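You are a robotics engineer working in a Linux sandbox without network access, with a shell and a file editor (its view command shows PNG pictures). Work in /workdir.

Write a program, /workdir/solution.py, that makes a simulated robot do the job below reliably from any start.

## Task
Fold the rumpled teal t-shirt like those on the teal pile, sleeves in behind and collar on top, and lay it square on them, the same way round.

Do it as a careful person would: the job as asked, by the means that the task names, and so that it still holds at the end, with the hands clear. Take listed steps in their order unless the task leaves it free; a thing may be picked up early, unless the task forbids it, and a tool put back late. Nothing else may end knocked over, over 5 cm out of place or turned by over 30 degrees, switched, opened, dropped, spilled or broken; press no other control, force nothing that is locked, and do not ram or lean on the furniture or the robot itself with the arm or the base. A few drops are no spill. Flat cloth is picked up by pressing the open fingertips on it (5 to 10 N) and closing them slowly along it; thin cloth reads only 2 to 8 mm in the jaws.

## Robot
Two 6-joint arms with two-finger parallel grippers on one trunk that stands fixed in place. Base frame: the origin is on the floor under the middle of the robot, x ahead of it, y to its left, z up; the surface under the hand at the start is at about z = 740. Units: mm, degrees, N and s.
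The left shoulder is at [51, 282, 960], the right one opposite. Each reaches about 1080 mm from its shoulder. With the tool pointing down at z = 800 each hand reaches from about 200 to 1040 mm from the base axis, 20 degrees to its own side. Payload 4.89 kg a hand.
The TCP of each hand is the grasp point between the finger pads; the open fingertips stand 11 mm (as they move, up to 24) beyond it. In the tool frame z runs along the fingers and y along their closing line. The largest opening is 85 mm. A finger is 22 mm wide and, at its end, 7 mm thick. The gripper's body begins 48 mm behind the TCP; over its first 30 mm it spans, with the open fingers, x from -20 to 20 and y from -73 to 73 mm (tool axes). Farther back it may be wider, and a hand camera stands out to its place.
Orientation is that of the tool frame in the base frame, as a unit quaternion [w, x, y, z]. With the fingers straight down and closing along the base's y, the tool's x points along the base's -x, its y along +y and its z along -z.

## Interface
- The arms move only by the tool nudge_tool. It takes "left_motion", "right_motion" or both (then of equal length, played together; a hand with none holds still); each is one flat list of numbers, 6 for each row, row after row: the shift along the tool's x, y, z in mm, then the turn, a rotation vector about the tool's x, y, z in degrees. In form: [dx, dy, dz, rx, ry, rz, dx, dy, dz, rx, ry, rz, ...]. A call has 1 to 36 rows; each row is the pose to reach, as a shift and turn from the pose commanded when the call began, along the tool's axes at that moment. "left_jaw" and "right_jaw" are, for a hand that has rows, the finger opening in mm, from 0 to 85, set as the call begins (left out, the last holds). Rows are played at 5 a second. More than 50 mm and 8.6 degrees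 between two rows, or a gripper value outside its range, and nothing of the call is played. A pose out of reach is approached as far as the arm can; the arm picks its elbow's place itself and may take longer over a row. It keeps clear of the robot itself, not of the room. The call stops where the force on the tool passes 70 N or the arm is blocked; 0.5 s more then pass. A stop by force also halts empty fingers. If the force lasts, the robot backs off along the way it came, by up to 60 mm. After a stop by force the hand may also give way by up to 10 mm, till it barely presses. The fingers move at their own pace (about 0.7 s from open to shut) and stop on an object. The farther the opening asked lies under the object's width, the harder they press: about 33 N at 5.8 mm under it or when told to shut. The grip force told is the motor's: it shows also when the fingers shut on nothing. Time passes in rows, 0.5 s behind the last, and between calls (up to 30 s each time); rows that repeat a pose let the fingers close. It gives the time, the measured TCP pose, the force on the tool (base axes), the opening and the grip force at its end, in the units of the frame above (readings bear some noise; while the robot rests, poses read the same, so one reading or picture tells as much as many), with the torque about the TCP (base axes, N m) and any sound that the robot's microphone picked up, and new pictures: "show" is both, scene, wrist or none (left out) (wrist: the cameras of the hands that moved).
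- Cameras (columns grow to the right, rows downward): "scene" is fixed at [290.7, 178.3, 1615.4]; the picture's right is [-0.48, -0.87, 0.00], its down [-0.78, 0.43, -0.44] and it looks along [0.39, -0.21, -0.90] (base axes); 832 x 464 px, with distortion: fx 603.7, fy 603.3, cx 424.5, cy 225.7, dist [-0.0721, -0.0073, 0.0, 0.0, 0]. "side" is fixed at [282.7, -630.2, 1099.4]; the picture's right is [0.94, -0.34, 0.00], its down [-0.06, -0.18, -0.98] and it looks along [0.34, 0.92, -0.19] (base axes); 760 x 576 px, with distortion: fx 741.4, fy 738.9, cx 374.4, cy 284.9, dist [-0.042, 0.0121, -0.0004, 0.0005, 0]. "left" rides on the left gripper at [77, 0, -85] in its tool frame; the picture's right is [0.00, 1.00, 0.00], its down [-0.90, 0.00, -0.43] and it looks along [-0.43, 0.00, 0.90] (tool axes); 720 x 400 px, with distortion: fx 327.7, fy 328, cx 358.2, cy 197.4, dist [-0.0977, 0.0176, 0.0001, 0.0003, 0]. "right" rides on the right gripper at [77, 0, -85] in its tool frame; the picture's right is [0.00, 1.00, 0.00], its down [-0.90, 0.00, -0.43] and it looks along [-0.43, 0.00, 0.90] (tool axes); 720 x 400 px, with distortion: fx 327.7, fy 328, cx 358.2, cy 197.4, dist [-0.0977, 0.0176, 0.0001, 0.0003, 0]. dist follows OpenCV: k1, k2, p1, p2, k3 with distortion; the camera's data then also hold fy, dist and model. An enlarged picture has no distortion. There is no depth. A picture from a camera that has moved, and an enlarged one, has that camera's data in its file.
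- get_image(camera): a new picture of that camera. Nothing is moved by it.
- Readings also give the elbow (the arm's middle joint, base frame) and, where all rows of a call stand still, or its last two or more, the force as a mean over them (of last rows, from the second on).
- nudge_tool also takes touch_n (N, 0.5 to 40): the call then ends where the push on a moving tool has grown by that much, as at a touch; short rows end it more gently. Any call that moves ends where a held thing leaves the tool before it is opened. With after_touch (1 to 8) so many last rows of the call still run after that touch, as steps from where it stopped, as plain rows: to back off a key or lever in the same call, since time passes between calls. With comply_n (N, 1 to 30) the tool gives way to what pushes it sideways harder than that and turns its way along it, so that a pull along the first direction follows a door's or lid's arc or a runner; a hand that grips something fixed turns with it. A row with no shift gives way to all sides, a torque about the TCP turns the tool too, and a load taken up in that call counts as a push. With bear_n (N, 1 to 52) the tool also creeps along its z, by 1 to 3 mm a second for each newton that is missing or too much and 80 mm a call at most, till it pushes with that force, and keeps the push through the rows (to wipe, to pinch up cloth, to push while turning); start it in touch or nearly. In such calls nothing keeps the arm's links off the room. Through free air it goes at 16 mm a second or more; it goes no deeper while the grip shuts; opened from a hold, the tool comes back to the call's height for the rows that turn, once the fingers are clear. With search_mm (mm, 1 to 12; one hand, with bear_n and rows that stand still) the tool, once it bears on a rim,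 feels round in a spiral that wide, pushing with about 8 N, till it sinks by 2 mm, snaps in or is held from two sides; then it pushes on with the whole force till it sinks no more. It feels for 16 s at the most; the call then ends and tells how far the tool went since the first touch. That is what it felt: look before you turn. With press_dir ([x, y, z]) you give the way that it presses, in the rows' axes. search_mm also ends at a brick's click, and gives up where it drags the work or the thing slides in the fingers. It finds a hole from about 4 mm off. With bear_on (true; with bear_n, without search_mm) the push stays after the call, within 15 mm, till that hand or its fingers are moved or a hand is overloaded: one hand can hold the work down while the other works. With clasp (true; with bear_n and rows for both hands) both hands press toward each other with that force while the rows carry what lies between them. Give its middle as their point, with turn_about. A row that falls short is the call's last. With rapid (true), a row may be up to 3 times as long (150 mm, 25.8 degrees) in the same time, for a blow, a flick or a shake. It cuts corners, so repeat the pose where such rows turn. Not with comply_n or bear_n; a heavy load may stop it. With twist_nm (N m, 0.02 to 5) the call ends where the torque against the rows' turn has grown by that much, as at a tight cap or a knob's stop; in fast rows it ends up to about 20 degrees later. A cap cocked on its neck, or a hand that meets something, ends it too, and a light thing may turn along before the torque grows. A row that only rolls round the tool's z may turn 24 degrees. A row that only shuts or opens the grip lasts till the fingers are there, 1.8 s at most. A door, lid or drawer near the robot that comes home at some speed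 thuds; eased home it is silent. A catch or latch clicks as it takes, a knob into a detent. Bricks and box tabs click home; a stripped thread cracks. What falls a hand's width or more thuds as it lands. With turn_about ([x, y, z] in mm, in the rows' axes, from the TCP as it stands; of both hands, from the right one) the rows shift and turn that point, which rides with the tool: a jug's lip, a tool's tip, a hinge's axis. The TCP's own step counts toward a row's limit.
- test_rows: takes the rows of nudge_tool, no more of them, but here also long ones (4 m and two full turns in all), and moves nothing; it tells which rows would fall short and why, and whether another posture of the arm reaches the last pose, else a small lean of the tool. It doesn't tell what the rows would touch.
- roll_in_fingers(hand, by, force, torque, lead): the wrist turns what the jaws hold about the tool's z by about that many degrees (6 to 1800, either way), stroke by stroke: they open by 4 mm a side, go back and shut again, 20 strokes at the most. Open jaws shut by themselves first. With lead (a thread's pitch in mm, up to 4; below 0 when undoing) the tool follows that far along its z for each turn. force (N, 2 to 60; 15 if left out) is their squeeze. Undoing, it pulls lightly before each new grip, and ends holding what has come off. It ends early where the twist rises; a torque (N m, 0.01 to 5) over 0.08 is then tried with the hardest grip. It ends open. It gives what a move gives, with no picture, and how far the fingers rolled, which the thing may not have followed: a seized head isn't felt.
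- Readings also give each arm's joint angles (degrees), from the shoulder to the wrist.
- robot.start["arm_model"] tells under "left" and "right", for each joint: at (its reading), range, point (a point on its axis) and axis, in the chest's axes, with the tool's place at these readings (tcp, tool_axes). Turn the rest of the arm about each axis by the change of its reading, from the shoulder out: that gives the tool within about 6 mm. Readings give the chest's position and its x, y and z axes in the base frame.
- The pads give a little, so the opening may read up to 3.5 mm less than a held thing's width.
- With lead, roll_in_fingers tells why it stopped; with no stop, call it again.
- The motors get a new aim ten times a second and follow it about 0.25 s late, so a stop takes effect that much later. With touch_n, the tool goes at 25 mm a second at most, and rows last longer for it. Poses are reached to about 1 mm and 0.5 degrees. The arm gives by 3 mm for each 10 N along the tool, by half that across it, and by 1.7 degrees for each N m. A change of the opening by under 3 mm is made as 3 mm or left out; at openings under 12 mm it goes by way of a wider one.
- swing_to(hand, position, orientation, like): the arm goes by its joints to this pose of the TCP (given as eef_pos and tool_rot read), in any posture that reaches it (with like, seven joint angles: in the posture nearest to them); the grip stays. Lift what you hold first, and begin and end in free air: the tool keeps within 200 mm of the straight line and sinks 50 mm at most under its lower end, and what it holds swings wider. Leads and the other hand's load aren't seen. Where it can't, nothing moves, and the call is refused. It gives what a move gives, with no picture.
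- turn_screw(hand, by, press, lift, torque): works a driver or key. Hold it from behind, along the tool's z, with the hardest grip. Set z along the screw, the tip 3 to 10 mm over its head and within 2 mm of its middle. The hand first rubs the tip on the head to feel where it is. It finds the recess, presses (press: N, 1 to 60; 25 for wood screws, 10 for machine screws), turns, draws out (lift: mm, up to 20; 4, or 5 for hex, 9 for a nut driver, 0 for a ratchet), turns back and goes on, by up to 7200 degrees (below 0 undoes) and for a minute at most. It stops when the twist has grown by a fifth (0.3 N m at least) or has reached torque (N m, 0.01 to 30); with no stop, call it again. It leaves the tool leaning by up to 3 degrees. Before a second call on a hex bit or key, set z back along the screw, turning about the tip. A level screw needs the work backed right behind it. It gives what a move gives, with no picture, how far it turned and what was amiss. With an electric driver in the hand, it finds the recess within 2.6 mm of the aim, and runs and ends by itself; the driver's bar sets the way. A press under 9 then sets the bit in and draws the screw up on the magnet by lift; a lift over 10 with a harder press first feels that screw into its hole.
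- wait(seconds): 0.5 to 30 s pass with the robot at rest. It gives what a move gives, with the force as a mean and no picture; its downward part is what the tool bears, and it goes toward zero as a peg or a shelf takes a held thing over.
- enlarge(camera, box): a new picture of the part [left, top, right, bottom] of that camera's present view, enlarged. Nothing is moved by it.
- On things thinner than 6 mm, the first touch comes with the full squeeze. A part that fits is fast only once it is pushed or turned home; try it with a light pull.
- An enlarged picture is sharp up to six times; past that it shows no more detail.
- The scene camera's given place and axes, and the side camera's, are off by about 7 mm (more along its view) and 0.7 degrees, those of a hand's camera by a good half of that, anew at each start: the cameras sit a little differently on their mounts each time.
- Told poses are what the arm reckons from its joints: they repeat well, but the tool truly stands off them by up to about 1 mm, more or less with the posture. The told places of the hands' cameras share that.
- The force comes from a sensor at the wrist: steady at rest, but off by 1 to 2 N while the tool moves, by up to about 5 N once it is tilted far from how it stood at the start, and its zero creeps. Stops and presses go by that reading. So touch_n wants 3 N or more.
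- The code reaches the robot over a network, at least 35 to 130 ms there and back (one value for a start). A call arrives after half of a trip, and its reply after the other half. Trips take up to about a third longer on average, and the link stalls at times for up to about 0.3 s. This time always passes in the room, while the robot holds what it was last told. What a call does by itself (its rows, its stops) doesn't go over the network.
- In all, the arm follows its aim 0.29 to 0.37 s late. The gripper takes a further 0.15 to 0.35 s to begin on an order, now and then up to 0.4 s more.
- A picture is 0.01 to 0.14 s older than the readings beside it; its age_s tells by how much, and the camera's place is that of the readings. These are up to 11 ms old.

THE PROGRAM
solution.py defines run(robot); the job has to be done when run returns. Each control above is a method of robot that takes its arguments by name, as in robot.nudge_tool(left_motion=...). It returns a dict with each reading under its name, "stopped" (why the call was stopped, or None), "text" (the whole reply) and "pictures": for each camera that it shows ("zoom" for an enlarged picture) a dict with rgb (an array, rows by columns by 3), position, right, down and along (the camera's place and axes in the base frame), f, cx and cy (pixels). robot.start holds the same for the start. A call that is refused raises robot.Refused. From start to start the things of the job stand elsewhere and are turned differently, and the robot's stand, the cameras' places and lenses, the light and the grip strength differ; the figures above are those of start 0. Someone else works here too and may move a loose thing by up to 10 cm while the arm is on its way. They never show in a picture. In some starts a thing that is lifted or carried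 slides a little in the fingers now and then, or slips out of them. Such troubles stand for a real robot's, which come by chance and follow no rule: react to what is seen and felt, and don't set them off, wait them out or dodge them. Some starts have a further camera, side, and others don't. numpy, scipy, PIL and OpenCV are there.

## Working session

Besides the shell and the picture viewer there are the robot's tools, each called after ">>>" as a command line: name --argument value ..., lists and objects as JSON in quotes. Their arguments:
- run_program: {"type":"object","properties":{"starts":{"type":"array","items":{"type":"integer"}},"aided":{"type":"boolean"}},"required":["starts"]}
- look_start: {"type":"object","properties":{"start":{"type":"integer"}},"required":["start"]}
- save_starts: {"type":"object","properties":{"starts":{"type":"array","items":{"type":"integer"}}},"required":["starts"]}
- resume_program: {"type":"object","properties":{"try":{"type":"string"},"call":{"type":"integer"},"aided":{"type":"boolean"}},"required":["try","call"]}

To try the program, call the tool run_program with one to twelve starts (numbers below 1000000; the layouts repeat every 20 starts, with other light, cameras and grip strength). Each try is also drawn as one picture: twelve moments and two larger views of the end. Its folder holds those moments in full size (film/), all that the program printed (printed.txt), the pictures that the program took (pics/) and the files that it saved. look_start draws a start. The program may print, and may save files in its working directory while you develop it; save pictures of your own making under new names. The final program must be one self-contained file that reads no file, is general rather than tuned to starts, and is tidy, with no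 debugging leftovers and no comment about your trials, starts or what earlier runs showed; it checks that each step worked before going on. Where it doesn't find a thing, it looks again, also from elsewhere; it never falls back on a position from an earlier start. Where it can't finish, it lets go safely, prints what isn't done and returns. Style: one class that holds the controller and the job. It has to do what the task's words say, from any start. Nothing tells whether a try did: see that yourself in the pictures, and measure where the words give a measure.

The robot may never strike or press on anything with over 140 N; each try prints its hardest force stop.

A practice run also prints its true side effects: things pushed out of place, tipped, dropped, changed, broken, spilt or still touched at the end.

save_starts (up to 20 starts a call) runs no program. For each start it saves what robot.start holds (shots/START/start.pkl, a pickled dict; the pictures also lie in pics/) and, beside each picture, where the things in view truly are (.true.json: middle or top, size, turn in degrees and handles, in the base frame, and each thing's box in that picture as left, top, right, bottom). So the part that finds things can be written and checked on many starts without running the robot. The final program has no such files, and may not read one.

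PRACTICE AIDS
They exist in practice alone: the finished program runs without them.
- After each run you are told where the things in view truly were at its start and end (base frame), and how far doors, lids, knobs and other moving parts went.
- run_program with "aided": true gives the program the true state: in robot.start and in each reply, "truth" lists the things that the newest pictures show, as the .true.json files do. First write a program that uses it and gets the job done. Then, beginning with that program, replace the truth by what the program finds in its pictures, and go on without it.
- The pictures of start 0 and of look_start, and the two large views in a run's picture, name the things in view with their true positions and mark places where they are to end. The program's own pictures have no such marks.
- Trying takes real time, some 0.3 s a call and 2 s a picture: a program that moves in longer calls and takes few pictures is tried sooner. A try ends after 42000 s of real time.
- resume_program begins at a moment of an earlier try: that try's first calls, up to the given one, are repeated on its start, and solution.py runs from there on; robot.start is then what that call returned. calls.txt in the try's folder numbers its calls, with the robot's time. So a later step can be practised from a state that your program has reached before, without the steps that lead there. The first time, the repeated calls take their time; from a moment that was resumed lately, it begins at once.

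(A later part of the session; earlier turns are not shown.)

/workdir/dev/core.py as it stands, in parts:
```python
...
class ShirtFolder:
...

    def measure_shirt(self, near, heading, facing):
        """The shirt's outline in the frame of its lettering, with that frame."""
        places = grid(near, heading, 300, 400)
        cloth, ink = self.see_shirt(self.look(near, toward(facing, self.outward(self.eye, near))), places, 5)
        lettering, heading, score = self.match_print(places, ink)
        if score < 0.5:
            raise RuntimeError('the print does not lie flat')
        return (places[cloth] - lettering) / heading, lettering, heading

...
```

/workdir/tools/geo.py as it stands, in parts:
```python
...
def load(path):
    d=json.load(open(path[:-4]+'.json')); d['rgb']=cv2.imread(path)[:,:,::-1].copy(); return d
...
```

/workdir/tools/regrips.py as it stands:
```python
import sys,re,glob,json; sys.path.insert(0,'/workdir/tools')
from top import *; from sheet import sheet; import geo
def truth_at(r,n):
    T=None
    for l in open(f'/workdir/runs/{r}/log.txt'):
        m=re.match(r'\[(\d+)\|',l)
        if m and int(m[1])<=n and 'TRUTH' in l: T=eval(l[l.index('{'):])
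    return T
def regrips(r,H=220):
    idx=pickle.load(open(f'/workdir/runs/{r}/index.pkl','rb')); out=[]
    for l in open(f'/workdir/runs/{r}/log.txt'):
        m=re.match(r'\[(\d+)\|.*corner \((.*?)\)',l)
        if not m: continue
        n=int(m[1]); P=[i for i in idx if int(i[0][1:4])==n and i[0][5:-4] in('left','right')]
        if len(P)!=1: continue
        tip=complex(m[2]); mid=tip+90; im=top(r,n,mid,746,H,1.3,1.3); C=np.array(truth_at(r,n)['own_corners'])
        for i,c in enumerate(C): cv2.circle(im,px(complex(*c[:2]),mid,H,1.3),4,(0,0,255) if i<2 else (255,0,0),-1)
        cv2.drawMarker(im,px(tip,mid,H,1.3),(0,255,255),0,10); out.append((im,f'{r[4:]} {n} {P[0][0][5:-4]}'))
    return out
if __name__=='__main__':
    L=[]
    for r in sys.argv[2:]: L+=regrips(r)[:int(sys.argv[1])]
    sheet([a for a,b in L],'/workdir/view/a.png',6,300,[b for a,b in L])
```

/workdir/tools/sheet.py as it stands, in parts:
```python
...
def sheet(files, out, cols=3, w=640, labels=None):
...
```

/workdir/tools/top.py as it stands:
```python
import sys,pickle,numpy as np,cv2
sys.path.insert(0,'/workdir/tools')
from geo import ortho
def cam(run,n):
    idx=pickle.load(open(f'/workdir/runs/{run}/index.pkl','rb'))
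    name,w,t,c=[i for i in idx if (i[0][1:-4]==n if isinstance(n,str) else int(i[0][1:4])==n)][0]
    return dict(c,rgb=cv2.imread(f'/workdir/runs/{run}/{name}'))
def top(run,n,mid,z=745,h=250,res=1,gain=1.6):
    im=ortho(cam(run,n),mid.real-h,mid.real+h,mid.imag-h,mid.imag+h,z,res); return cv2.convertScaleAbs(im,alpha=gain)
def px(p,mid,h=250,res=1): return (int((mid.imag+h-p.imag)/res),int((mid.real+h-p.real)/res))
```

View /workdir/view/a.png

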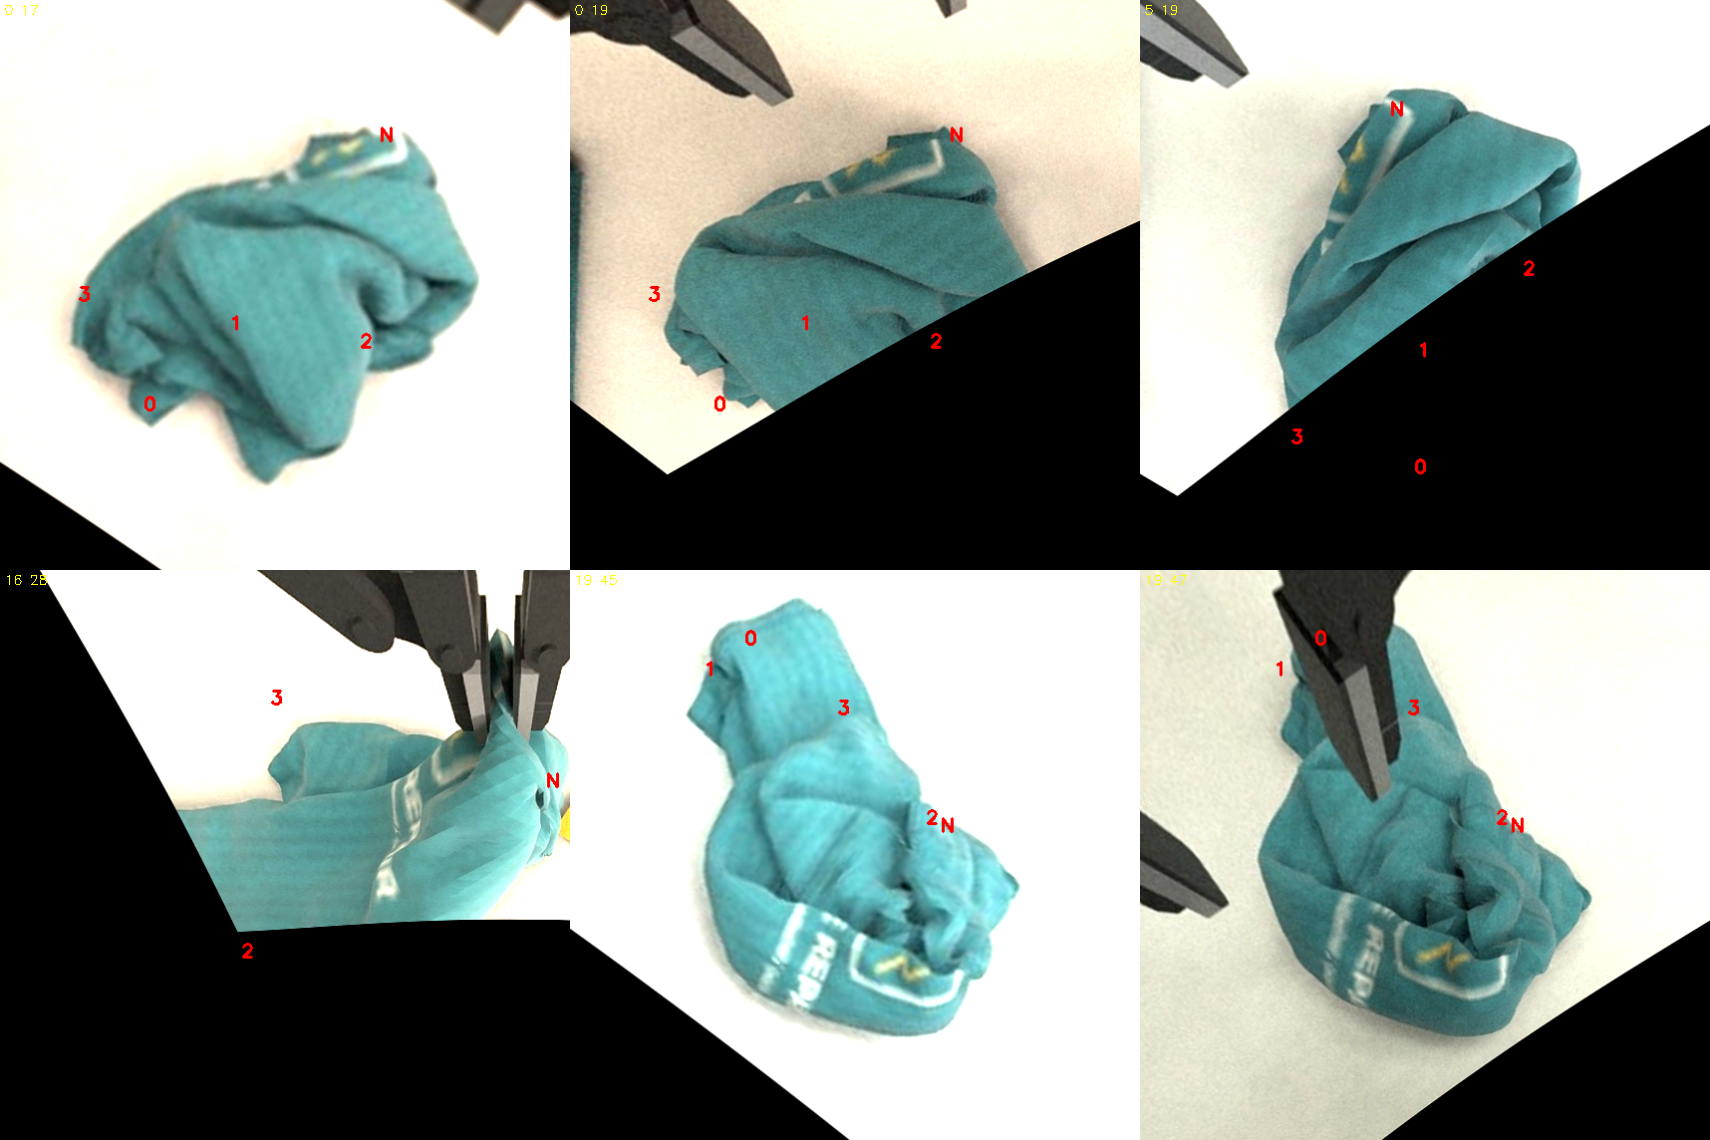

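```bash
cd /workdir; python - <<'EOF'
import sys; sys.path.insert(0,'tools')
from regrips import *
ims=[];labs=[]
for k,n in ((5,50),(17,36),(19,64),(5,64),(16,65),(17,50)):
    r=f'008_start{k}'; idx=pickle.load(open(f'runs/{r}/index.pkl','rb'))
    for h in('left','right'):
        ims.append(cam(r,'%03d_%s'%(n,h))['rgb']); labs.append(f'{k} {n} {h}')
sheet(ims,'view/a.png',4,450,labs)
ims=[];labs=[]
for k in (5,16,17,18):
    r=f'008_start{k}'; idx=pickle.load(open(f'runs/{r}/index.pkl','rb'))
    ns=[int(i[0][1:4]) for i in idx if 'measure_shirt' in i[1] and i[0][5:-4]=='left']
    for n in (ns+ns)[:2]:
        T=truth_at(r,n); mid=complex(*T['centre'][:2]); im=top(r,n,mid,745,380,1.7,1.3)
        for i,c in enumerate(T['own_corners']+[T['neck']]): cv2.putText(im,'0123N'[i],px(complex(*c[:2]),mid,380,1.7),0,.6,(0,0,255),2)
        ims.append(im); labs.append(f'{k} {n}')
sheet(ims,'view/b.png',4,450,labs)
a=cv2.imread('view/a.png'); b=cv2.imread('view/b.png'); cv2.imwrite('view/a.png',np.vstack([a,b]))
EOF
for k in 5 16 17 18; do grep -h "match\|top edge\|half length" runs/008_start$k/log.txt | tail -n +2 | uniq | cut -c1-250; echo; done
```

```text
[72|7157|102.9]    match (638-68j) 175.5 0.95
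[72|7157|102.9]    top edge [(-320, -999), (-280, -999), (-240, -999), (-200, -999), (-160, 8), (-120, 182), (-80, 185), (-40, 182), (0, 177), (40, 174), (80, 172), (120, 169), (160, 166), (200, 165), (240, 156), (280, -999), (320, -999)]
[91|7916|129.1]    match (563+382j) 0.7 1.0
[93|7922|131.3]    match (685+9j) 114.3 0.92
[93|7922|131.3]    half length 401 360

[73|6344|119.2]    match (732-4j) 173.0 0.91
[73|6344|119.2]    top edge [(-320, -999), (-280, -999), (-240, -999), (-200, -216), (-160, -180), (-120, 145), (-80, 183), (-40, 209), (0, 204), (40, 199), (80, 194), (120, 189), (160, 186), (200, 181), (240, 156), (280, 123), (320, 104)]
[85|7162|139.3]    match (611+434j) 0.3 1.0
[87|7168|141.4]    match (560-40j) 100.3 0.38
[87|7168|141.4]    half length 274 364

[64|4459|93.2]    match (820-14j) 3.0 0.95
[64|4459|93.2]    top edge [(-320, -999), (-280, 148), (-240, 176), (-200, 192), (-160, 200), (-120, 206), (-80, 204), (-40, 196), (0, 180), (40, 192), (80, 199), (120, 197), (160, 197), (200, 155), (240, 29), (280, -999), (320, -999)]
[76|5182|113.2]    match (661+434j) 0.3 1.0
[78|5191|115.2]    match (834-72j) 87.2 0.3
[78|5191|115.2]    half length 173 364

[72|4893|103.1]    match (636-16j) 178.0 0.89
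[72|4893|103.1]    top edge [(-320, -999), (-280, -999), (-240, -999), (-200, -999), (-160, -267), (-120, -28), (-80, 177), (-40, 178), (0, 176), (40, 175), (80, 173), (120, 172), (160, 171), (200, 171), (240, 156), (280, 130), (320, -999)]
```

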